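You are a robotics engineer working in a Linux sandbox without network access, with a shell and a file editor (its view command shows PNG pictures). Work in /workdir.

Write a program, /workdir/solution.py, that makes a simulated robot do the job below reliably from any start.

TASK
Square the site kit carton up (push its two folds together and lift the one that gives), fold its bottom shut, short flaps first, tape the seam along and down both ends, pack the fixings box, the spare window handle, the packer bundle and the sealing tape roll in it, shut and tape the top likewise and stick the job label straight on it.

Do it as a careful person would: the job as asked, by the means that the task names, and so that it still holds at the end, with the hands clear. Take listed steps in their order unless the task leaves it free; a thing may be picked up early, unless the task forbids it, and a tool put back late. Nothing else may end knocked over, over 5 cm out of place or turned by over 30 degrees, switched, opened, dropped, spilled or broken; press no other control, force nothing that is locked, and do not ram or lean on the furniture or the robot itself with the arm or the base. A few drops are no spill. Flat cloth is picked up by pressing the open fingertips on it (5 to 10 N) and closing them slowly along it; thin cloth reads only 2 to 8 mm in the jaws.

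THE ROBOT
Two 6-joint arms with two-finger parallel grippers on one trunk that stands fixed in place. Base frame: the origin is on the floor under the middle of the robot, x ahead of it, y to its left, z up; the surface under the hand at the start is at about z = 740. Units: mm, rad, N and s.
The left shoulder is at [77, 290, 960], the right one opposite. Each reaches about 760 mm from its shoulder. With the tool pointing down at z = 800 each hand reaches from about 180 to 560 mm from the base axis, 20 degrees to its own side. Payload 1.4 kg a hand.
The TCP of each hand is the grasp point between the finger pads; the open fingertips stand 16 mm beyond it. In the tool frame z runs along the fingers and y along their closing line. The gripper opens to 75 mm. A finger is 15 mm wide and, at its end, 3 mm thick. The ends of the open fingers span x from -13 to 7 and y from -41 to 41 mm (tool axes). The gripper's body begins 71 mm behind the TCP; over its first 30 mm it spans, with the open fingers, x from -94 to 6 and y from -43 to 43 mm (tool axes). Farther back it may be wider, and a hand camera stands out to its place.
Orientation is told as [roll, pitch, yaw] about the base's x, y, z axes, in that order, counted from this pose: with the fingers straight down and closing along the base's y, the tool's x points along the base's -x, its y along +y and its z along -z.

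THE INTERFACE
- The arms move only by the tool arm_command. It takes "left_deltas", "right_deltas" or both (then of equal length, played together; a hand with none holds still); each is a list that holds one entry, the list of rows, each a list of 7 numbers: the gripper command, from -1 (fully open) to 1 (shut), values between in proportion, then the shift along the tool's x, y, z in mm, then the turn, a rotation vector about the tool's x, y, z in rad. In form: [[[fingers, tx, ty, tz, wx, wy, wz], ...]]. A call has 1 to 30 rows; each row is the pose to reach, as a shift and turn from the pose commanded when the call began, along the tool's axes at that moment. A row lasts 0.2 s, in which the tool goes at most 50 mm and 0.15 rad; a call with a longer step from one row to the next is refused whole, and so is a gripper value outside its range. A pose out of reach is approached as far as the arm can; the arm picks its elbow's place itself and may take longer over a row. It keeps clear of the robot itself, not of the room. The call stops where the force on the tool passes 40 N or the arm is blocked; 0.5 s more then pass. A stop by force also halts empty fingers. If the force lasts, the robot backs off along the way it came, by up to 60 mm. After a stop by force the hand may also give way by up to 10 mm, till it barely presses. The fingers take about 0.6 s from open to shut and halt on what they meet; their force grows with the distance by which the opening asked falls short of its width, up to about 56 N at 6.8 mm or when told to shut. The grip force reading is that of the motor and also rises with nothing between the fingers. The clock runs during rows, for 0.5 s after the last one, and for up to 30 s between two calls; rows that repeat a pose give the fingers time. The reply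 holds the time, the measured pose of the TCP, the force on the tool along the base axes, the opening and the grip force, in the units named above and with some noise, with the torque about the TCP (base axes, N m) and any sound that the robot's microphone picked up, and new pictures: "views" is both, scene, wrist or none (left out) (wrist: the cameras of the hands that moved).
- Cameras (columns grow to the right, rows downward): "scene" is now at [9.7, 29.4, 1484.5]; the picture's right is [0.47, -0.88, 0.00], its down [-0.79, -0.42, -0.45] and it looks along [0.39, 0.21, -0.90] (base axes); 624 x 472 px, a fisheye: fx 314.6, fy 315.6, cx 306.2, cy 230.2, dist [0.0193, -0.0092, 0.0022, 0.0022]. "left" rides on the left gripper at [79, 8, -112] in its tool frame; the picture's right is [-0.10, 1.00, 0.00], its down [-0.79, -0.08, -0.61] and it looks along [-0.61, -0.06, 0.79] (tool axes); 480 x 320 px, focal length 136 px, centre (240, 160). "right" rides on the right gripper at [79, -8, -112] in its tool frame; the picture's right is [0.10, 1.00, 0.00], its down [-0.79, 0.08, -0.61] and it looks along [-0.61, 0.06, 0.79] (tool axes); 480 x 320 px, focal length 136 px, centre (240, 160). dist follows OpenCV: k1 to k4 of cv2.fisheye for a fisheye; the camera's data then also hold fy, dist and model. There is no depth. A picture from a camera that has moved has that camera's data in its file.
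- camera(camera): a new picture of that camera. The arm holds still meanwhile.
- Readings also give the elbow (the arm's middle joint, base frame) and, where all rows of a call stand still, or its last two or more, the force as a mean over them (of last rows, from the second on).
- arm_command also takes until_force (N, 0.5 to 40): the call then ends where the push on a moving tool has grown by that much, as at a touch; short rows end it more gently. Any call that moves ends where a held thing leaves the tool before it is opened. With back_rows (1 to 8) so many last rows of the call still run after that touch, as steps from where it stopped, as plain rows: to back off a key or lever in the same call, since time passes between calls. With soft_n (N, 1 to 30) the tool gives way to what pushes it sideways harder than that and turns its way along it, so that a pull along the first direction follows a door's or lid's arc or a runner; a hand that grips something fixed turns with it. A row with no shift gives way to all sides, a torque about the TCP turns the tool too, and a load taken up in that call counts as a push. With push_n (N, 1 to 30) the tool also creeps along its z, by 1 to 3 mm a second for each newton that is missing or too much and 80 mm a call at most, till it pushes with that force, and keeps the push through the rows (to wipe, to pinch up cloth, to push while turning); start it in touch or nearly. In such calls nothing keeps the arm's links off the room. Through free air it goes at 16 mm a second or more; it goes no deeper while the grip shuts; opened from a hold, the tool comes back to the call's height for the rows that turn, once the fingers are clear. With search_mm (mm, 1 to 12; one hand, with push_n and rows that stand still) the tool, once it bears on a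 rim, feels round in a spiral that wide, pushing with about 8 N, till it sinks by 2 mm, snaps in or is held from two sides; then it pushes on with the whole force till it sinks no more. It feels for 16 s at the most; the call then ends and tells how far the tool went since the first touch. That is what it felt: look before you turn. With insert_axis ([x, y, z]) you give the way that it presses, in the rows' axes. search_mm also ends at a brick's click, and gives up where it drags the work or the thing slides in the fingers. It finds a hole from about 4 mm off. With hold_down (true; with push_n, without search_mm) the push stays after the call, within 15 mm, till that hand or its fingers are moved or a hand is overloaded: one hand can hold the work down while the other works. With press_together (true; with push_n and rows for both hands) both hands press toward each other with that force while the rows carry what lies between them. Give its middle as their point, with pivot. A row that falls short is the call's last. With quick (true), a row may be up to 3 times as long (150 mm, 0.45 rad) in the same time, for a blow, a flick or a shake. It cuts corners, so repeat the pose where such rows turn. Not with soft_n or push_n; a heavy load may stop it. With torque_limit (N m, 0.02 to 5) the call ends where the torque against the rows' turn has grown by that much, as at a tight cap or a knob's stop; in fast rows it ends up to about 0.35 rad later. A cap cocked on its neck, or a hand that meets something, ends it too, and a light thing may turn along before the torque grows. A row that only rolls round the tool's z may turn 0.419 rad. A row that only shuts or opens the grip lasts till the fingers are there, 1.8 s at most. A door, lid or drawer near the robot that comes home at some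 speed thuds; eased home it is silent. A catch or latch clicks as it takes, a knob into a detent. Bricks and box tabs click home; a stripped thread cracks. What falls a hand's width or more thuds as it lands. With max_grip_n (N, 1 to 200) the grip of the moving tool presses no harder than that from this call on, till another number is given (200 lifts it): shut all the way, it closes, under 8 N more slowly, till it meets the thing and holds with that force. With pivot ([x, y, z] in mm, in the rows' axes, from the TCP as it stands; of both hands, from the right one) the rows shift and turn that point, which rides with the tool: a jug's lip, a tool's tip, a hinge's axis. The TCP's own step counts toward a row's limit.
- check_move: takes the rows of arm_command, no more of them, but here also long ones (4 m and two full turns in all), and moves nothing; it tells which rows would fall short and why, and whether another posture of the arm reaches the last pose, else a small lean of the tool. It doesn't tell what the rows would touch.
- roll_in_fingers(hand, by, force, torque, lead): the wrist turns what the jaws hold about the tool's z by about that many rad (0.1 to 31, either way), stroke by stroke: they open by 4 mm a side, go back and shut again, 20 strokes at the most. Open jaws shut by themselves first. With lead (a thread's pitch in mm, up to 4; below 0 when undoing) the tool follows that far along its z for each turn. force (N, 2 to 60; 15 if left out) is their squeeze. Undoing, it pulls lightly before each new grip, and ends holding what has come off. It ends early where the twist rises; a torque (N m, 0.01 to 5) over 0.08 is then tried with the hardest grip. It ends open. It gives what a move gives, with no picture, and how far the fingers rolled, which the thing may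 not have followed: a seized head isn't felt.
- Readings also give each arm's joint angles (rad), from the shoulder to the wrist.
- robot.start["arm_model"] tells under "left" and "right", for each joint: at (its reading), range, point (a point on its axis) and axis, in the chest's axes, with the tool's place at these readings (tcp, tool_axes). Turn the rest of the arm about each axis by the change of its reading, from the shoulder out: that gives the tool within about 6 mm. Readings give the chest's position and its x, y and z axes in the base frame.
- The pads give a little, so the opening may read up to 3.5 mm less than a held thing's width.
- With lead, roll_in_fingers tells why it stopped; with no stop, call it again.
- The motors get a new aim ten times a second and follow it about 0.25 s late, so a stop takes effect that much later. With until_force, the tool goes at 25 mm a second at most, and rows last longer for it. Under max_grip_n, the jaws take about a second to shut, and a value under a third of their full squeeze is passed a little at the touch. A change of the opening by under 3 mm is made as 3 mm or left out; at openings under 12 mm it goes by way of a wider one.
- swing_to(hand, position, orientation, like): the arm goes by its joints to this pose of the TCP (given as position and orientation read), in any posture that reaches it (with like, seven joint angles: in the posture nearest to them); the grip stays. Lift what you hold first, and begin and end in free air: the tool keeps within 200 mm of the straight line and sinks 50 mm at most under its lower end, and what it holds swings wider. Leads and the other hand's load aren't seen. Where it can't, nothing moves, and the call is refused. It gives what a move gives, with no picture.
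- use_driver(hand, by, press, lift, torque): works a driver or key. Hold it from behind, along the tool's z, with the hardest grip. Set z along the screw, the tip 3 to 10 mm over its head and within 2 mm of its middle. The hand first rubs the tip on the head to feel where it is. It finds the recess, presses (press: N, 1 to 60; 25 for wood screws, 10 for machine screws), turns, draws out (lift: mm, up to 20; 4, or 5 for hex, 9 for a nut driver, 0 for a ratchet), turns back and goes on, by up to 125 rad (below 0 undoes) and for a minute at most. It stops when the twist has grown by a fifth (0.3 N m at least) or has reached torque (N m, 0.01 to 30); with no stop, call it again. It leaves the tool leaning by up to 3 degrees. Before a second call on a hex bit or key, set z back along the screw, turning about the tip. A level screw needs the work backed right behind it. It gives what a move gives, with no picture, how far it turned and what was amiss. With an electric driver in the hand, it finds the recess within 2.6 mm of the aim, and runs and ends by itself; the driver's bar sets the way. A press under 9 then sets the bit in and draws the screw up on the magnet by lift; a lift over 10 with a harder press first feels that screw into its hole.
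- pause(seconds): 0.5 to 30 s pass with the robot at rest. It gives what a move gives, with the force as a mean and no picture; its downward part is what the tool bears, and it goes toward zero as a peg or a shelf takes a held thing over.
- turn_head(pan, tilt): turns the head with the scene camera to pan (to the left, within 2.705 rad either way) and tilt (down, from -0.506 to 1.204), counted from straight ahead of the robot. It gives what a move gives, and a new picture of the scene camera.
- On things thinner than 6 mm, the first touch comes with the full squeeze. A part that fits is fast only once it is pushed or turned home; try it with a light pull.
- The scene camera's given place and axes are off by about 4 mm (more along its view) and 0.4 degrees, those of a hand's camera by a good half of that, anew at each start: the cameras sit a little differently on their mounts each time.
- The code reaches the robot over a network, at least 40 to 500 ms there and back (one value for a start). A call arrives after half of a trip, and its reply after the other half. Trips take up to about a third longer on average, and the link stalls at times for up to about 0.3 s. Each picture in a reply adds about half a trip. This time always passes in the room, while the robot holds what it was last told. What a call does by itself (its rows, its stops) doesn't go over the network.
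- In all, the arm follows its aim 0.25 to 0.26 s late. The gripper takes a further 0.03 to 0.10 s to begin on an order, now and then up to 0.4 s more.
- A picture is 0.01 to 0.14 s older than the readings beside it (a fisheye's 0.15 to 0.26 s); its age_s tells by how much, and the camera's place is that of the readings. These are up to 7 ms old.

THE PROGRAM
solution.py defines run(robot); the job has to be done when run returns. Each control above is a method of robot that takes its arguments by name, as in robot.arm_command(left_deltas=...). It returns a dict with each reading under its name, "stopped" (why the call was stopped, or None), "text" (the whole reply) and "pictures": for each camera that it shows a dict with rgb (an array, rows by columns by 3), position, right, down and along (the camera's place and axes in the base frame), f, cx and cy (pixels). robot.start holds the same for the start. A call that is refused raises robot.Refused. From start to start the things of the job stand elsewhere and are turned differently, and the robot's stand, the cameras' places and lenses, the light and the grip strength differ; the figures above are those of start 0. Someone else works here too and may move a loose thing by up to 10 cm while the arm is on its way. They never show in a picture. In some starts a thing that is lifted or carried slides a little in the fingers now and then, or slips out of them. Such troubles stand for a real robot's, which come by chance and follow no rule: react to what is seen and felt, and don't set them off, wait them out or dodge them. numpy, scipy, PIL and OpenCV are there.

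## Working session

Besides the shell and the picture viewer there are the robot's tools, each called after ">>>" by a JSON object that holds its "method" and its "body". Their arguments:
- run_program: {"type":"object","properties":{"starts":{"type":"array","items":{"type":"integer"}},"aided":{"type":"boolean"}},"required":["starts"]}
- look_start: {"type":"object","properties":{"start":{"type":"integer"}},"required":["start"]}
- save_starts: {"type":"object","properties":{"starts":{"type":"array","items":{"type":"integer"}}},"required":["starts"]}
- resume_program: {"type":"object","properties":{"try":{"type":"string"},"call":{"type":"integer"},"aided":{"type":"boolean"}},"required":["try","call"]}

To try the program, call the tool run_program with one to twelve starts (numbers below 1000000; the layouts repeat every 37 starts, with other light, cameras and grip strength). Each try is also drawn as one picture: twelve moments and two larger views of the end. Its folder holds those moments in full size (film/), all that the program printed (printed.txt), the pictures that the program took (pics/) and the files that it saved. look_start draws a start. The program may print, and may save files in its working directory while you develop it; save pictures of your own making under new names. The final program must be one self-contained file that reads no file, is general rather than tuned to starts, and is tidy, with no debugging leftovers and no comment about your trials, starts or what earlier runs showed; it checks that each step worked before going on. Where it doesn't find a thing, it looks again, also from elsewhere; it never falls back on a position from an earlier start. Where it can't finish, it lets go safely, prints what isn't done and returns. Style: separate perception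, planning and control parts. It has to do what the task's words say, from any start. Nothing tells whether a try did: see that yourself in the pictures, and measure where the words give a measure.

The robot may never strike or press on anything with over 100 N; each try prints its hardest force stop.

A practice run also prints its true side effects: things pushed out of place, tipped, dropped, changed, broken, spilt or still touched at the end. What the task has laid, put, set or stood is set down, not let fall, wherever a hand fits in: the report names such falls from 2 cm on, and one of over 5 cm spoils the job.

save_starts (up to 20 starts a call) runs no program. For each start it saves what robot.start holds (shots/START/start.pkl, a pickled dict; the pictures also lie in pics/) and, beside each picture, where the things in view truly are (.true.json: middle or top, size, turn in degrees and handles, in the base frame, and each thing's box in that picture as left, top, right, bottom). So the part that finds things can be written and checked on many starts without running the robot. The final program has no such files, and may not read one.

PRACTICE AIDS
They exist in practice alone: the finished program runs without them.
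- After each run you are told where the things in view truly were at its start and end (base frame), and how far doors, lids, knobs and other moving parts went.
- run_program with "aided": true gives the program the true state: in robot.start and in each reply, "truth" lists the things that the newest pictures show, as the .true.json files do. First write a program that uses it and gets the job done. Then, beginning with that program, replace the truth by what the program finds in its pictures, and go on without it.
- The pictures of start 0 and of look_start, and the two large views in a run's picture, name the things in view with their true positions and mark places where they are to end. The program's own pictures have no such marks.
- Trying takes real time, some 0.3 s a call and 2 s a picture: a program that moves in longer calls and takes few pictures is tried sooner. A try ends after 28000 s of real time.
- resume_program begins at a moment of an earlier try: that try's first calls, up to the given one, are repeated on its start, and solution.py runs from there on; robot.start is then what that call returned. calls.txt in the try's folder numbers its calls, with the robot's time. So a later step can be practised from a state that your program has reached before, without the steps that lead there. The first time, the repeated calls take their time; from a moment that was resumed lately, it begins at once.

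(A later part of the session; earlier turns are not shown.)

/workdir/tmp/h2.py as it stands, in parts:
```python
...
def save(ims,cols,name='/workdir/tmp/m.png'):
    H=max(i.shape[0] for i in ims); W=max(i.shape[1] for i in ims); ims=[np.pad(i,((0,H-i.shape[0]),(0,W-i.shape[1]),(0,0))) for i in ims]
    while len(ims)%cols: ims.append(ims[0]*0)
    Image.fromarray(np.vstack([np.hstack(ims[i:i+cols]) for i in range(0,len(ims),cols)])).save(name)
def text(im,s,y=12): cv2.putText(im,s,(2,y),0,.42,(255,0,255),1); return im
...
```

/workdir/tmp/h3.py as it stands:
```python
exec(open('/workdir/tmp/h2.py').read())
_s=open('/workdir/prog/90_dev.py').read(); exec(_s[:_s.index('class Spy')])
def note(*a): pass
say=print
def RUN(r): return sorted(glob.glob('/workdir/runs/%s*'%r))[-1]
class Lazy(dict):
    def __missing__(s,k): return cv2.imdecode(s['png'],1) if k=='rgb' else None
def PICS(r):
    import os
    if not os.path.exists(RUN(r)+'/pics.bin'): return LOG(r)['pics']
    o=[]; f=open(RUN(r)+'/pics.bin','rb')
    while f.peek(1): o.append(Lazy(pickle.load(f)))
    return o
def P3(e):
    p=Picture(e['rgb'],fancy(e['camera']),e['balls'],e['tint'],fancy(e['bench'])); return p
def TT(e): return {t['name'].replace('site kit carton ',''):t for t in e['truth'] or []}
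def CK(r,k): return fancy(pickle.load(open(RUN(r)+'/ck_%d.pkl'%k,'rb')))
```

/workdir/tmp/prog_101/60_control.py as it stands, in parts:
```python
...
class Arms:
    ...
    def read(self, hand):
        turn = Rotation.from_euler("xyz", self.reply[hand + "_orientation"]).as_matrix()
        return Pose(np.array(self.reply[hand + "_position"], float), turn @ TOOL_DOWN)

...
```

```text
truly, at the start (base frame, mm): site kit carton middle [516.0, -266.0, 742.0], turned -66.0 degrees; fixings box middle [587.0, -21.0, 756.0], turned -55.0 degrees; site kit carton inside top [478.0, -283.0, 818.0], turned -66.0 degrees; spare window handle middle [540.0, 174.0, 749.0], turned 96.0 degrees; packer bundle middle [417.0, -29.0, 752.0], turned 63.0 degrees; sealing tape roll middle [417.0, 115.0, 750.0], turned -149.0 degrees; job label middle [729.0, 16.0, 815.0], turned -62.0 degrees; site kit carton left bottom flap middle [426.0, -268.0, 748.0], turned to 0.0 degrees (shut 90.0, open 0.0); site kit carton front bottom flap middle [437.0, -301.0, 742.0], turned to 0.0 degrees (shut 90.0, open 0.0); site kit carton left wall middle [501.0, -234.0, 748.0], turned to 2.0 degrees (shut 90.0, open 0.0); site kit carton left top flap middle [576.0, -199.0, 748.0], turned to 0.0 degrees (shut 90.0, open 0.0); site kit carton front top flap middle [595.0, -230.0, 742.0], turned to 0.0 degrees (shut 90.0, open 0.0); site kit carton back bottom flap middle [499.0, -438.0, 751.0], turned to 0.0 degrees (shut 90.0, open 0.0); site kit carton back wall middle [578.0, -402.0, 751.0], turned to 178.0 degrees (shut 90.0, open 0.0); site kit carton back top flap middle [657.0, -366.0, 751.0], turned to 0.0 degrees (shut 90.0, open 0.0)
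truly, at the end (base frame, mm): site kit carton middle [436.0, 0.0, 864.0], turned -10.0 degrees; fixings box middle [426.0, 332.0, 756.0], turned 2.0 degrees; site kit carton inside top [450.0, 76.0, 906.0], turned -10.0 degrees; spare window handle middle [441.0, 260.0, 749.0], turned -3.0 degrees; packer bundle middle [538.0, 198.0, 752.0], turned -3.0 degrees; sealing tape roll middle [549.0, 290.0, 750.0], turned -150.0 degrees; job label middle [729.0, 16.0, 815.0], turned -62.0 degrees
truly, parts that move: site kit carton left bottom flap turns from 90 (shut) to 0 (open) degrees: 0 at the start, 0 to 143.6 on the way, 88.7 at the end; site kit carton front bottom flap turns from 90 (shut) to 0 (open) degrees: 0 at the start, 0 to 84.9 on the way, 49.1 at the end; site kit carton left wall turns from 90 (shut) to 0 (open) degrees: 2 at the start, 2 to 135 on the way, 87.5 at the end; site kit carton left top flap turns from 90 (shut) to 0 (open) degrees: 0 at the start, 0 to 0.6 on the way, 0.5 at the end; site kit carton front top flap turns from 90 (shut) to 0 (open) degrees: 0 at the start, -0.9 to 4.3 on the way, 0.7 at the end; site kit carton back bottom flap turns from 90 (shut) to 0 (open) degrees: 0 at the start, -7.7 to 88.9 on the way, 51.7 at the end; site kit carton back wall turns from 90 (shut) to 0 (open) degrees: 178 at the start, 45 to 178 on the way, 92.5 at the end; site kit carton back top flap turns from 90 (shut) to 0 (open) degrees: 0 at the start, 0 to 7 on the way, 1.8 at the end
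#284 move_gun gun_to_hand (0, [609.0, -586.0, 33.0])
#323 dropped 0 aim 4
#328 move_gun gun_righted None
#358 move_gun gun_righted None
Trouble: the tape gun is not seen.
#394 move_gun gun_righted None
#423 move_gun gun_righted None
Trouble: the tape gun is not seen.
#449 move_gun gun_righted None
#478 move_gun gun_righted None
Trouble: the tape gun is not seen.
#514 move_gun gun_righted None
#543 move_gun gun_righted None
Trouble: the tape gun is not seen.
#579 move_gun gun_righted None
#608 move_gun gun_righted None
Trouble: the tape gun is not seen.
#637 FAILED in 7 recover Trouble('the tape gun is not seen')
  File "solution.py", line 3282, in attempt

start 641: the program ran to its end; ended at 3286 s after 1114 calls; force stops 0; side effects: none; picture: runs/101_start641/film.png
truly, at the start (base frame, mm): site kit carton middle [463.0, -283.0, 742.0], turned -80.0 degrees; fixings box middle [353.0, -49.0, 756.0], turned 21.0 degrees; site kit carton inside top [422.0, -291.0, 818.0], turned -80.0 degrees; spare window handle middle [605.0, 141.0, 749.0], turned 126.0 degrees; packer bundle middle [340.0, 84.0, 752.0], turned 73.0 degrees; sealing tape roll middle [458.0, 164.0, 750.0], turned 55.0 degrees; job label middle [617.0, -18.0, 815.0], turned -89.0 degrees; site kit carton left bottom flap middle [376.0, -264.0, 748.0], turned to 0.0 degrees (shut 90.0, open 0.0); site kit carton front bottom flap middle [378.0, -299.0, 742.0], turned to 0.0 degrees (shut 90.0, open 0.0); site kit carton left wall middle [457.0, -249.0, 748.0], turned to 2.0 degrees (shut 90.0, open 0.0); site kit carton back bottom flap middle [405.0, -446.0, 751.0], turned to 0.0 degrees (shut 90.0, open 0.0); site kit carton back wall middle [490.0, -431.0, 751.0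], turned to 178.0 degrees (shut 90.0, open 0.0); site kit carton left top flap middle [538.0, -234.0, 748.0], turned to 0.0 degrees (shut 90.0, open 0.0); site kit carton front top flap middle [548.0, -268.0, 742.0], turned to 0.0 degrees (shut 90.0, open 0.0); site kit carton back top flap middle [575.0, -415.0, 751.0], turned to 0.0 degrees (shut 90.0, open 0.0)
truly, at the end (base frame, mm): fixings box middle [347.0, -121.0, 763.0], turned -9.0 degrees; sealing tape roll middle [355.0, -115.0, 789.0], turned 47.0 degrees; job label middle [617.0, -18.0, 815.0], turned -89.0 degrees
truly, parts that move: site kit carton left bottom flap turns from 90 (shut) to 0 (open) degrees: 0 at the start, 0 to 147.6 on the way, 89.7 at the end; site kit carton front bottom flap turns from 90 (shut) to 0 (open) degrees: 0 at the start, -0.2 to 90.3 on the way, 90 at the end; site kit carton left wall turns from 90 (shut) to 0 (open) degrees: 2 at the start, 2 to 135 on the way, 87.5 at the end; site kit carton back bottom flap turns from 90 (shut) to 0 (open) degrees: 0 at the start, -9.6 to 90 on the way, 90 at the end; site kit carton back wall turns from 90 (shut) to 0 (open) degrees: 178 at the start, 45 to 178 on the way, 92.6 at the end; site kit carton left top flap turns from 90 (shut) to 0 (open) degrees: 0 at the start, -1.5 to 144.1 on the way, 88.7 at the end; site kit carton front top flap turns from 90 (shut) to 0 (open) degrees: 0 at the start, 0 to 81.3 on the way, 47.2 at the end; site kit carton back top flap turns from 90 (shut) to 0 (open) degrees: 0 at the start, 0 to 83.1 on the way, 48.4 at the end
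#309 move_gun gun_to_hand (0, [471.0, -644.0, 14.0])
#353 dropped 0 aim 0
#354 flat [ 571. -214.  164.]
#357 move_gun gun_to_hand (0, [571.0, -214.0, 164.0])
#796 dropped 1 aim 3
#801 move_gun gun_righted None
#831 move_gun gun_righted None
Trouble: the tape gun is not seen.
#866 move_gun gun_righted None
#894 move_gun gun_righted None
Trouble: the tape gun is not seen.
#930 move_gun gun_righted None
#958 move_gun gun_righted None
Trouble: the tape gun is not seen.
#993 move_gun gun_righted None
#1021 move_gun gun_righted None
Trouble: the tape gun is not seen.
#1057 move_gun gun_righted None
#1085 move_gun gun_righted None
Trouble: the tape gun is not seen.
#1114 FAILED in 17 recover Trouble('the tape gun is not seen')
  File "solution.py", line 3282, in attempt

start 644: the program ran to its end; ended at 3212 s after 1173 calls; force stops 0; side effects: none; picture: runs/101_start644/film.png
truly, at the start (base frame, mm): site kit carton middle [523.0, -206.0, 742.0], turned -98.0 degrees; fixings box middle [602.0, -21.0, 756.0], turned -34.0 degrees; site kit carton inside top [482.0, -200.0, 818.0], turned -98.0 degrees; spare window handle middle [582.0, 172.0, 749.0], turned 98.0 degrees; packer bundle middle [460.0, 80.0, 752.0], turned -176.0 degrees; sealing tape roll middle [412.0, 233.0, 750.0], turned -54.0 degrees; job label middle [720.0, 67.0, 815.0], turned -84.0 degrees; site kit carton front bottom flap middle [438.0, -194.0, 742.0], turned to 0.0 degrees (shut 90.0, open 0.0); site kit carton left bottom flap middle [446.0, -160.0, 748.0], turned to 0.0 degrees (shut 90.0, open 0.0); site kit carton back bottom flap middle [417.0, -343.0, 751.0], turned to 0.0 degrees (shut 90.0, open 0.0); site kit carton left wall middle [528.0, -171.0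, 748.0], turned to 2.0 degrees (shut 90.0, open 0.0); site kit carton back wall middle [502.0, -355.0, 751.0], turned to 178.0 degrees (shut 90.0, open 0.0); site kit carton left top flap middle [610.0, -183.0, 748.0], turned to 0.0 degrees (shut 90.0, open 0.0); site kit carton back top flap middle [588.0, -367.0, 751.0], turned to 0.0 degrees (shut 90.0, open 0.0)
truly, at the end (base frame, mm): site kit carton middle [437.0, -100.0, 790.0], turned 170.0 degrees; spare window handle middle [444.0, 5.0, 756.0], turned -9.0 degrees; packer bundle middle [514.0, 13.0, 760.0], turned 167.0 degrees; sealing tape roll middle [461.0, -47.0, 789.0], turned -164.0 degrees; job label middle [720.0, 67.0, 815.0], turned -84.0 degrees
truly, parts that move: site kit carton front bottom flap turns from 90 (shut) to 0 (open) degrees: 0 at the start, 0 to 90.3 on the way, 90 at the end; site kit carton left bottom flap turns from 90 (shut) to 0 (open) degrees: 0 at the start, 0 to 145.1 on the way, 89.7 at the end; site kit carton back bottom flap turns from 90 (shut) to 0 (open) degrees: 0 at the start, -6.7 to 89.8 on the way, 89.7 at the end; site kit carton left wall turns from 90 (shut) to 0 (open) degrees: 2 at the start, 2 to 135 on the way, 87.7 at the end; site kit carton back wall turns from 90 (shut) to 0 (open) degrees: 178 at the start, 45 to 178 on the way, 90.4 at the end; site kit carton left top flap turns from 90 (shut) to 0 (open) degrees: 0 at the start, -1 to 141.5 on the way, 87 at the end; site kit carton back top flap turns from 90 (shut) to 0 (open) degrees: 0 at the start, -1.5 to 84.6 on the way, 48.9 at the end; site kit carton front top flap turns from 90 (shut) to 0 (open) degrees: 0 at the start, -1.7 to 82.3 on the way, 47.4 at the end
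#280 move_gun gun_to_hand (0, [620.0, -618.0, 23.0])
#320 dropped 0 aim 0
#321 move_gun gun_righted (1, [457.0, -423.0, 163.0])
#348 move_gun gun_righted (2, [519.0, -499.0, -179.0])
#362 flat [ 516. -462.  171.]
#365 move_gun gun_to_hand (0, [516.0, -462.0, 171.0])
#809 dropped 1 aim 1
#814 move_gun gun_righted None
#844 move_gun gun_righted None
Trouble: the tape gun is not seen.
#888 move_gun gun_righted None
#917 move_gun gun_righted None
Trouble: the tape gun is not seen.
#961 move_gun gun_righted None
#990 move_gun gun_righted None
Trouble: the tape gun is not seen.
#1034 move_gun gun_righted None
#1063 move_gun gun_righted None
Trouble: the tape gun is not seen.
#1107 move_gun gun_righted None
#1136 move_gun gun_righted None
Trouble: the tape gun is not seen.
#1173 FAILED in 17 recover Trouble('the tape gun is not seen')
  File "solution.py", line 3282, in attempt

start 647: the program ran to its end; ended at 962 s after 374 calls; force stops 0; side effects: none; picture: runs/101_start647/film.png
truly, at the start (base frame, mm): site kit carton middle [397.0, -164.0, 742.0], turned -91.0 degrees; fixings box middle [430.0, 22.0, 756.0], turned 169.0 degrees; site kit carton inside top [355.0, -163.0, 818.0], turned -91.0 degrees; spare window handle middle [491.0, 172.0, 749.0], turned -111.0 degrees; packer bundle middle [329.0, 70.0, 752.0], turned 81.0 degrees; sealing tape roll middle [330.0, 231.0, 750.0], turned 98.0 degrees; job label middle [627.0, 83.0, 815.0], turned -70.0 degrees; site kit carton left bottom flap middle [316.0, -127.0, 748.0], turned to 0.0 degrees (shut 90.0, open 0.0); site kit carton front bottom flap middle [311.0, -162.0, 742.0], turned to 0.0 degrees (shut 90.0, open 0.0); site kit carton left wall middle [398.0, -129.0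, 748.0], turned to 2.0 degrees (shut 90.0, open 0.0); site kit carton back bottom flap middle [307.0, -312.0, 751.0], turned to 0.0 degrees (shut 90.0, open 0.0); site kit carton back wall middle [394.0, -314.0, 751.0], turned to 178.0 degrees (shut 90.0, open 0.0); site kit carton left top flap middle [481.0, -131.0, 748.0], turned to 0.0 degrees (shut 90.0, open 0.0); site kit carton front top flap middle [484.0, -166.0, 742.0], turned to 0.0 degrees (shut 90.0, open 0.0); site kit carton back top flap middle [480.0, -316.0, 751.0], turned to 0.0 degrees (shut 90.0, open 0.0)
truly, at the end (base frame, mm): site kit carton middle [341.0, 83.0, 864.0], turned -9.0 degrees; fixings box middle [323.0, 378.0, 756.0], turned -172.0 degrees; site kit carton inside top [353.0, 158.0, 906.0], turned -9.0 degrees; spare window handle middle [457.0, 396.0, 749.0], turned 7.0 degrees; packer bundle middle [319.0, 306.0, 752.0], turned -179.0 degrees; sealing tape roll middle [418.0, 319.0, 750.0], turned 100.0 degrees; job label middle [627.0, 83.0, 815.0], turned -70.0 degrees; site kit carton left wall middle [246.0, 176.0, 864.0], turned to 87.4 degrees (shut 90.0, open 0.0); site kit carton back wall middle [372.0, 233.0, 864.0], turned to 92.6 degrees (shut 90.0, open 0.0); site kit carton back bottom flap middle [367.0, 204.0, 937.0], turned to 49.9 degrees (shut 90.0, open 0.0); site kit carton left bottom flap middle [284.0, 168.0, 909.0], turned to 89.0 degrees (shut 90.0, open 0.0)
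truly, parts that move: site kit carton left bottom flap turns from 90 (shut) to 0 (open) degrees: 0 at the start, 0 to 146.7 on the way, 89 at the end; site kit carton front bottom flap turns from 90 (shut) to 0 (open) degrees: 0 at the start, -0.1 to 86.7 on the way, 50.6 at the end; site kit carton left wall turns from 90 (shut) to 0 (open) degrees: 2 at the start, 2 to 135 on the way, 87.4 at the end; site kit carton back bottom flap turns from 90 (shut) to 0 (open) degrees: 0 at the start, -7.4 to 85.6 on the way, 49.9 at the end; site kit carton back wall turns from 90 (shut) to 0 (open) degrees: 178 at the start, 45 to 178 on the way, 92.6 at the end; site kit carton left top flap turns from 90 (shut) to 0 (open) degrees: 0 at the start, 0 to 1.2 on the way, 1.1 at the end; site kit carton front top flap turns from 90 (shut) to 0 (open) degrees: 0 at the start, -0.3 to 4.4 on the way, 1.4 at the end; site kit carton back top flap turns from 90 (shut) to 0 (open) degrees: 0 at the start, 0 to 2.8 on the way, 1.3 at the end
#264 move_gun gun_to_hand (0, [490.0, -618.0, -11.0])
#305 dropped 0 aim 0
#306 move_gun gun_righted (2, [594.0, -193.0, 164.0])
#322 move_gun gun_righted None
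#341 move_gun gun_righted (1, [544.0, -128.0, -42.0])
#374 move_gun gun_righted (2, [611.0, -590.0, 121.0])
#374 FAILED in 7 recover KeyError(Kind(name='tape gun', build=<function rigid.<locals>.<lambda> at 0x7fdde3ef6660>, yaws=range(-180, 180, 10)))
    grip, found = GRIPS[kind], []

start 651: the program ran to its end; ended at 2943 s after 1262 calls; force stops 1, the hardest at 40 N; side effects: none; picture: runs/101_start651/film.png
truly, at the start (base frame, mm): site kit carton middle [444.0, -271.0, 742.0], turned -71.0 degrees; fixings box middle [371.0, -84.0, 756.0], turned 175.0 degrees; site kit carton inside top [404.0, -285.0, 818.0], turned -71.0 degrees; spare window handle middle [510.0, 2.0, 749.0], turned 169.0 degrees; packer bundle middle [537.0, 137.0, 752.0], turned 41.0 degrees; sealing tape roll middle [367.0, 29.0, 750.0], turned -143.0 degrees; job label middle [673.0, -56.0, 815.0], turned -81.0 degrees; site kit carton left bottom flap middle [354.0, -265.0, 748.0], turned to 0.0 degrees (shut 90.0, open 0.0); site kit carton front bottom flap middle [362.0, -300.0, 742.0], turned to 0.0 degrees (shut 90.0, open 0.0); site kit carton left wall middle [432.0, -238.0, 748.0], turned to 2.0 degrees (shut 90.0, open 0.0); site kit carton left top flap middle [510.0, -211.0, 748.0], turned to 0.0 degrees (shut 90.0, open 0.0); site kit carton front top flap middle [525.0, -243.0, 742.0], turned to 0.0 degrees (shut 90.0, open 0.0); site kit carton back bottom flap middle [411.0, -441.0, 751.0], turned to 0.0 degrees (shut 90.0, open 0.0); site kit carton back wall middle [493.0, -413.0, 751.0], turned to 178.0 degrees (shut 90.0, open 0.0); site kit carton back top flap middle [575.0, -385.0, 751.0], turned to 0.0 degrees (shut 90.0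, open 0.0)
truly, at the end (base frame, mm): sealing tape roll middle [435.0, -11.0, 789.0], turned -136.0 degrees; job label middle [439.0, 48.0, 840.0], turned -91.0 degrees
truly, parts that move: site kit carton left bottom flap turns from 90 (shut) to 0 (open) degrees: 0 at the start, 0 to 150.4 on the way, 89.7 at the end; site kit carton front bottom flap turns from 90 (shut) to 0 (open) degrees: 0 at the start, -2.6 to 90.3 on the way, 90 at the end; site kit carton left wall turns from 90 (shut) to 0 (open) degrees: 2 at the start, 2 to 135 on the way, 89.7 at the end; site kit carton left top flap turns from 90 (shut) to 0 (open) degrees: 0 at the start, -1.2 to 139.1 on the way, 89.7 at the end; site kit carton front top flap turns from 90 (shut) to 0 (open) degrees: 0 at the start, -1.1 to 90.3 on the way, 90 at the end; site kit carton back bottom flap turns from 90 (shut) to 0 (open) degrees: 0 at the start, -8.5 to 90.3 on the way, 90 at the end; site kit carton back wall turns from 90 (shut) to 0 (open) degrees: 178 at the start, 45 to 178 on the way, 90.4 at the end; site kit carton back top flap turns from 90 (shut) to 0 (open) degrees: 0 at the start, -0.2 to 90.3 on the way, 89.9 at the end
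Trouble: the window handle is not in the jaws.
Trouble: stopped in row 7 (right hand): the force on the tool passed its limit at 40 N (the readings are from after the stop); the commanded pose is now the measured one.
Trouble: the carton has been moved.
#367 move_gun gun_to_hand (0, [588.0, -696.0, 25.0])
#390 move_gun gun_to_hand (0, [409.0, -680.0, 41.0])
#431 dropped 0 aim 0
#432 move_gun gun_righted (1, [517.0, -311.0, 171.0])
#460 move_gun gun_righted (2, [492.0, -397.0, -150.0])
#474 flat [ 472. -356. -160.]
#477 move_gun gun_to_hand (0, [472.0, -356.0, -160.0])
#941 dropped 1 aim 0
#942 move_gun gun_righted (1, [630.0, -383.0, 145.0])
#956 move_gun gun_righted (1, [515.0, -413.0, 147.0])
#983 move_gun gun_righted (2, [464.0, -397.0, -180.0])
#997 flat [ 463. -350.  167.]
#1000 move_gun gun_to_hand (0, [463.0, -350.0, 167.0])
#1241 move_gun home (0, [438.0, -550.0, 45.0])
#1262 ended after 22 put the tape gun back

start 656: the program ran to its end; ended at 2283 s after 1056 calls; force stops 0; side effects: none; picture: runs/101_start656/film.png
truly, at the start (base frame, mm): site kit carton middle [430.0, -275.0, 742.0], turned -90.0 degrees; fixings box middle [316.0, -111.0, 756.0], turned -159.0 degrees; site kit carton inside top [388.0, -275.0, 818.0], turned -90.0 degrees; spare window handle middle [496.0, -62.0, 749.0], turned -76.0 degrees; packer bundle middle [561.0, 93.0, 752.0], turned -19.0 degrees; sealing tape roll middle [442.0, 109.0, 750.0], turned -108.0 degrees; job label middle [610.0, -20.0, 815.0], turned -90.0 degrees; site kit carton left bottom flap middle [348.0, -240.0, 748.0], turned to 0.0 degrees (shut 90.0, open 0.0); site kit carton front bottom flap middle [344.0, -275.0, 742.0], turned to 0.0 degrees (shut 90.0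, open 0.0); site kit carton back bottom flap middle [344.0, -425.0, 751.0], turned to 0.0 degrees (shut 90.0, open 0.0); site kit carton left wall middle [430.0, -240.0, 748.0], turned to 2.0 degrees (shut 90.0, open 0.0); site kit carton back wall middle [430.0, -425.0, 751.0], turned to 178.0 degrees (shut 90.0, open 0.0); site kit carton left top flap middle [512.0, -240.0, 748.0], turned to 0.0 degrees (shut 90.0, open 0.0); site kit carton front top flap middle [516.0, -275.0, 742.0], turned to 0.0 degrees (shut 90.0, open 0.0); site kit carton back top flap middle [516.0, -425.0, 751.0], turned to 0.0 degrees (shut 90.0, open 0.0)
truly, at the end (base frame, mm): site kit carton middle [390.0, 41.0, 790.0], turned 162.0 degrees; site kit carton inside top [413.0, 114.0, 748.0], turned 162.0 degrees; sealing tape roll middle [411.0, 95.0, 789.0], turned -124.0 degrees; job label middle [424.0, 150.0, 840.0], turned -111.0 degrees; red tape gun middle [448.0, -663.0, 769.0], turned -1.0 degrees
truly, parts that move: site kit carton left bottom flap turns from 90 (shut) to 0 (open) degrees: 0 at the start, 0 to 146.7 on the way, 89.7 at the end; site kit carton front bottom flap turns from 90 (shut) to 0 (open) degrees: 0 at the start, 0 to 90.3 on the way, 90.1 at the end; site kit carton back bottom flap turns from 90 (shut) to 0 (open) degrees: 0 at the start, -7.7 to 90.1 on the way, 90 at the end; site kit carton left wall turns from 90 (shut) to 0 (open) degrees: 2 at the start, 2 to 135 on the way, 89.5 at the end; site kit carton back wall turns from 90 (shut) to 0 (open) degrees: 178 at the start, 45 to 178 on the way, 90.6 at the end; site kit carton left top flap turns from 90 (shut) to 0 (open) degrees: 0 at the start, 0 to 144.2 on the way, 89.8 at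 the end; site kit carton front top flap turns from 90 (shut) to 0 (open) degrees: 0 at the start, 0 to 90.3 on the way, 90.1 at the end; site kit carton back top flap turns from 90 (shut) to 0 (open) degrees: 0 at the start, -0.7 to 90.1 on the way, 90.1 at the end
#264 move_gun gun_to_hand (0, [479.0, -679.0, 11.0])
#308 dropped 0 aim 2
#309 move_gun gun_righted (1, [430.0, -451.0, -168.0])
#338 move_gun gun_righted (2, [466.0, -496.0, -155.0])
#352 flat [ 447. -456. -164.]
#355 move_gun gun_to_hand (0, [447.0, -456.0, -164.0])
#780 dropped 1 aim 0
#781 move_gun gun_righted (5, [497.0, -160.0, 166.0])
#795 flat [ 492. -173.  171.]
#798 move_gun gun_to_hand (0, [492.0, -173.0, 171.0])
#1032 move_gun home (0, [479.0, -501.0, 53.0])
#1056 ended after 22 put the tape gun back

start 658: the program ran to its end; ended at 2580 s after 1137 calls; force stops 0; side effects: none; picture: runs/101_start658/film.png
truly, at the start (base frame, mm): site kit carton middle [410.0, -272.0, 742.0], turned -107.0 degrees; fixings box middle [479.0, -46.0, 756.0], turned -129.0 degrees; site kit carton inside top [370.0, -260.0, 818.0], turned -107.0 degrees; spare window handle middle [545.0, 111.0, 749.0], turned 95.0 degrees; packer bundle middle [376.0, 198.0, 752.0], turned -55.0 degrees; sealing tape roll middle [390.0, 93.0, 750.0], turned 63.0 degrees; job label middle [601.0, -63.0, 815.0], turned -71.0 degrees; site kit carton left bottom flap middle [342.0, -214.0, 748.0], turned to 0.0 degrees (shut 90.0, open 0.0); site kit carton front bottom flap middle [328.0, -246.0, 742.0], turned to 0.0 degrees (shut 90.0, open 0.0); site kit carton left wall middle [420.0, -239.0, 748.0], turned to 2.0 degrees (shut 90.0, open 0.0); site kit carton back bottom flap middle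 [283.0, -389.0, 751.0], turned to 0.0 degrees (shut 90.0, open 0.0); site kit carton back wall middle [365.0, -415.0, 751.0], turned to 178.0 degrees (shut 90.0, open 0.0); site kit carton left top flap middle [499.0, -263.0, 748.0], turned to 0.0 degrees (shut 90.0, open 0.0); site kit carton back top flap middle [448.0, -441.0, 751.0], turned to 0.0 degrees (shut 90.0, open 0.0); label feeder middle [625.0, -54.0, 777.0], turned -71.0 degrees
truly, at the end (base frame, mm): site kit carton middle [408.0, 1.0, 790.0], turned 167.0 degrees; site kit carton inside top [425.0, 76.0, 748.0], turned 167.0 degrees; sealing tape roll middle [426.0, 57.0, 789.0], turned 51.0 degrees; job label middle [437.0, 115.0, 840.0], turned -103.0 degrees; red tape gun middle [427.0, -652.0, 769.0], turned 8.0 degrees
truly, parts that move: site kit carton left bottom flap turns from 90 (shut) to 0 (open) degrees: 0 at the start, 0 to 146.9 on the way, 89.7 at the end; site kit carton front bottom flap turns from 90 (shut) to 0 (open) degrees: 0 at the start, -1.3 to 90.3 on the way, 90.1 at the end; site kit carton left wall turns from 90 (shut) to 0 (open) degrees: 2 at the start, 2 to 135 on the way, 87.5 at the end; site kit carton back bottom flap turns from 90 (shut) to 0 (open) degrees: 0 at the start, -7.3 to 90.3 on the way, 90 at the end; site kit carton back wall turns from 90 (shut) to 0 (open) degrees: 178 at the start, 45 to 178 on the way, 90.5 at the end; site kit carton left top flap turns from 90 (shut) to 0 (open) degrees: 0 at the start, -4.4 to 144.2 on the way, 89.8 at the end; site kit carton back top flap turns from 90 (shut) to 0 (open) degrees: 0 at the start, -0.1 to 89.9 on the way, 89.8 at the end; site kit carton front top flap turns from 90 (shut) to 0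 (open) degrees: 0 at the start, 0 to 90.3 on the way, 90.1 at the end
#303 dropped 0 aim 3
#304 move_gun gun_righted (1, [657.0, -281.0, -75.0])
#318 move_gun gun_righted (1, [657.0, -281.0, -75.0])
Trouble: stopped in row 23 (right hand): the arm was blocked (hand on something outside); the commanded pose is now the measured one.
#329 move_gun gun_righted (1, [592.0, -326.0, -101.0])
#342 move_gun gun_righted (1, [528.0, -412.0, -153.0])
#368 move_gun gun_righted (2, [416.0, -397.0, -176.0])
#382 flat [ 418. -355.  171.]
#385 move_gun gun_to_hand (0, [418.0, -355.0, 171.0])
#816 dropped 1 aim 4
#817 move_gun gun_righted (5, [379.0, 1.0, 167.0])
#857 move_gun gun_righted (2, [356.0, -467.0, 144.0])
#868 flat [ 385. -438.  133.]
#871 move_gun gun_to_hand (0, [385.0, -438.0, 133.0])
#1113 move_gun home (0, [368.0, -649.0, 30.0])
#1137 ended after 22 put the tape gun back

start 660: the program ran to its end; ended at 2480 s after 1064 calls; force stops 0; side effects: none; picture: runs/101_start660/film.png
truly, at the start (base frame, mm): fixings box middle [289.0, 47.0, 756.0], turned -141.0 degrees; site kit carton inside top [387.0, -312.0, 818.0], turned 7.0 degrees; spare window handle middle [406.0, 17.0, 749.0], turned -105.0 degrees; packer bundle middle [365.0, 251.0, 752.0], turned -37.0 degrees; sealing tape roll middle [484.0, 147.0, 750.0], turned -176.0 degrees; job label middle [545.0, 13.0, 815.0], turned -91.0 degrees; site kit carton left top flap middle [338.0, -192.0, 748.0], turned to 0.0 degrees (shut 90.0, open 0.0); site kit carton front top flap middle [373.0, -184.0, 742.0], turned to 0.0 degrees (shut 90.0, open 0.0); site kit carton left wall middle [348.0, -274.0, 748.0], turned to 2.0 degrees (shut 90.0, open 0.0); site kit carton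 left bottom flap middle [357.0, -356.0, 748.0], turned to 0.0 degrees (shut 90.0, open 0.0); site kit carton front bottom flap middle [392.0, -356.0, 742.0], turned to 0.0 degrees (shut 90.0, open 0.0); site kit carton back top flap middle [522.0, -167.0, 751.0], turned to 0.0 degrees (shut 90.0, open 0.0); site kit carton back wall middle [531.0, -253.0, 751.0], turned to 178.0 degrees (shut 90.0, open 0.0); site kit carton right top flap middle [557.0, -167.0, 744.0], turned to -0.0 degrees (shut 90.0, open 0.0); site kit carton back bottom flap middle [541.0, -339.0, 751.0], turned to 0.0 degrees (shut 90.0, open 0.0); label feeder middle [571.0, 13.0, 777.0], turned -91.0 degrees
truly, at the end (base frame, mm): site kit carton middle [388.0, -191.0, 790.0], turned 156.0 degrees; fixings box middle [401.0, -149.0, 763.0], turned 158.0 degrees; spare window handle middle [414.0, -87.0, 756.0], turned -23.0 degrees; sealing tape roll middle [419.0, -144.0, 789.0], turned 65.0 degrees; job label middle [545.0, 13.0, 815.0], turned -91.0 degrees
truly, parts that move: site kit carton left top flap turns from 90 (shut) to 0 (open) degrees: 0 at the start, -0.3 to 144.2 on the way, 87.5 at the end; site kit carton front top flap turns from 90 (shut) to 0 (open) degrees: 0 at the start, 0 to 84.1 on the way, 49.1 at the end; site kit carton left wall turns from 90 (shut) to 0 (open) degrees: 2 at the start, 2 to 134.8 on the way, 87.5 at the end; site kit carton left bottom flap turns from 90 (shut) to 0 (open) degrees: 0 at the start, 0 to 145 on the way, 89.7 at the end; site kit carton front bottom flap turns from 90 (shut) to 0 (open) degrees: 0 at the start, 0 to 90.3 on the way, 90 at the end; site kit carton back top flap turns from 90 (shut) to 0 (open) degrees: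 0 at the start, 0 to 90 on the way, 52.7 at the end; site kit carton back wall turns from 90 (shut) to 0 (open) degrees: 178 at the start, 45.2 to 178 on the way, 90.5 at the end; site kit carton right top flap turns from 90 (shut) to 0 (open) degrees: -0 at the start, -0 to 135.4 on the way, 87.4 at the end
Trouble: the sealing tape roll is not in the jaws.
Trouble: the sealing tape roll has been moved.
Trouble: the right hand falls short (the arm would meet the robot's body).
#303 move_gun gun_to_hand (0, [482.0, -512.0, 22.0])
Trouble: stopped in row 6 (right hand): the held thing left the tool; the commanded pose is now the measured one.
#351 move_gun gun_to_hand (0, [460.0, -331.0, 151.0])
#393 dropped 0 aim 1
#394 move_gun gun_righted (1, [578.0, -377.0, 130.0])
Trouble: stopped in row 5 (right hand): the held thing left the tool; the commanded pose is now the measured one.
#413 move_gun gun_righted (1, [563.0, -398.0, 127.0])
#445 move_gun gun_righted (2, [401.0, -504.0, 157.0])
#459 flat [ 411. -468.  144.]
#462 move_gun gun_to_hand (0, [411.0, -468.0, 144.0])
Trouble: stopped in row 8 (left hand): the held thing left the tool; the commanded pose is now the measured one.
#1063 dropped 1 aim 2
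#1064 move_gun gun_righted (2, [641.0, -390.0, 166.0])
#1064 FAILED in 17 recover KeyError(Kind(name='tape gun', build=<function rigid.<locals>.<lambda> at 0x7fd4849ce660>, yaws=range(-180, 180, 10)))
    grip, found = GRIPS[kind], []

start 662: the program ran to its end; ended at 1066 s after 423 calls; force stops 0; side effects: none; picture: runs/101_start662/film.png
truly, at the start (base frame, mm): fixings box middle [427.0, -51.0, 756.0], turned 178.0 degrees; site kit carton inside top [523.0, -228.0, 818.0], turned -125.0 degrees; spare window handle middle [541.0, 84.0, 749.0], turned 176.0 degrees; packer bundle middle [570.0, 174.0, 752.0], turned -31.0 degrees; sealing tape roll middle [413.0, 70.0, 750.0], turned 38.0 degrees; job label middle [686.0, 85.0, 815.0], turned -93.0 degrees; site kit carton back bottom flap middle [402.0, -326.0, 751.0], turned to 0.0 degrees (shut 90.0, open 0.0); site kit carton right bottom flap middle [385.0, -357.0, 744.0], turned to -0.0 degrees (shut 90.0, open 0.0); site kit carton front bottom flap middle [487.0, -203.0, 742.0], turned to 0.0 degrees (shut 90.0, open 0.0); site kit carton back wall middle [473.0, -375.0, 751.0], turned to 178.0 degrees (shut 90.0, open 0.0); site kit carton left bottom flap middle [510.0, -176.0, 748.0], turned to 0.0 degrees (shut 90.0, open 0.0); site kit carton left wall middle [578.0, -223.0, 748.0], turned to 2.0 degrees (shut 90.0, open 0.0); site kit carton back top flap middle [544.0, -424.0, 751.0], turned to 0.0 degrees (shut 90.0, open 0.0); site kit carton left top flap middle [646.0, -270.0, 748.0], turned to 0.0 degrees (shut 90.0, open 0.0)
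truly, at the end (base frame, mm): site kit carton middle [411.0, -42.0, 864.0], turned -5.0 degrees; fixings box middle [418.0, 334.0, 756.0], turned -178.0 degrees; site kit carton inside top [418.0, 34.0, 906.0], turned -5.0 degrees; spare window handle middle [434.0, 206.0, 749.0], turned -7.0 degrees; packer bundle middle [418.0, 267.0, 752.0], turned -8.0 degrees; sealing tape roll middle [514.0, 270.0, 750.0], turned 37.0 degrees; job label middle [686.0, 85.0, 815.0], turned -93.0 degrees
truly, parts that move: site kit carton back bottom flap turns from 90 (shut) to 0 (open) degrees: 0 at the start, -8.3 to 88.3 on the way, 51.5 at the end; site kit carton right bottom flap turns from 90 (shut) to 0 (open) degrees: -0 at the start, -0 to 149.5 on the way, 90.5 at the end; site kit carton front bottom flap turns from 90 (shut) to 0 (open) degrees: 0 at the start, -2.9 to 89.2 on the way, 52 at the end; site kit carton back wall turns from 90 (shut) to 0 (open) degrees: 178 at the start, 45 to 178 on the way, 92 at the end; site kit carton left bottom flap turns from 90 (shut) to 0 (open) degrees: 0 at the start, 0 to 144.4 on the way, 88.8 at the end; site kit carton left wall turns from 90 (shut) to 0 (open) degrees: 2 at the start, 2 to 135 on the way, 87.4 at the end; site kit carton back top flap turns from 90 (shut) to 0 (open) degrees: 0 at the start, 0 to 3 on the way, 1.1 at the end; site kit carton left top flap turns from 90 (shut) to 0 (open) degrees: 0 at the start, 0 to 1.2 on the way, 1.1 at the end
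Trouble: stopped in row 17 (left hand): the arm was blocked (hand on something outside); the commanded pose is now the measured one.
#320 move_gun gun_to_hand (0, [596.0, -674.0, 12.0])
#360 dropped 0 aim 2
#365 move_gun gun_righted None
Trouble: the carton is not seen.
#378 move_gun gun_righted None
Trouble: the carton is not seen.
#391 move_gun gun_righted None
Trouble: the carton is not seen.
#404 move_gun gun_righted None
Trouble: the carton is not seen.
#417 move_gun gun_righted None
Trouble: the carton is not seen.
#423 FAILED in 7 recover Trouble('the carton is not seen')
  File "solution.py", line 3282, in attempt
```

```bash
cd /workdir; cat > tmp/v2.py <<'EOF'
exec(open('/workdir/tmp/h3.py').read())
# v2.py cols scale crop RUN:n ...  (first scene picture at or after n)
cols=int(sys.argv[1]); S=float(sys.argv[2]); x0,y0,x1,y1=map(int,sys.argv[3].split(',')); ims=[]; C={}
for a in sys.argv[4:]:
    r,n=a.split(':'); P=C[r]=C.get(r) or PICS(r); e=[e for e in P if e['n']>=int(n) and e['cam']=='scene'][0]
    ims.append(text(cv2.resize(np.ascontiguousarray(e['rgb'][y0:y1,x0:x1]),None,fx=S,fy=S,interpolation=cv2.INTER_CUBIC),r[-3:]+' '+str(e['n'])))
save(ims,cols)
EOF
python3 tmp/v2.py 4 1.3 160,60,520,340 101_start632:282 101_start632:310 101_start637:341 101_start637:370 101_start641:797 101_start641:826 101_start644:810 101_start644:839 101_start662:361 101_start662:374 101_start640:324 101_start647:318
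```

```text
(no output)
```

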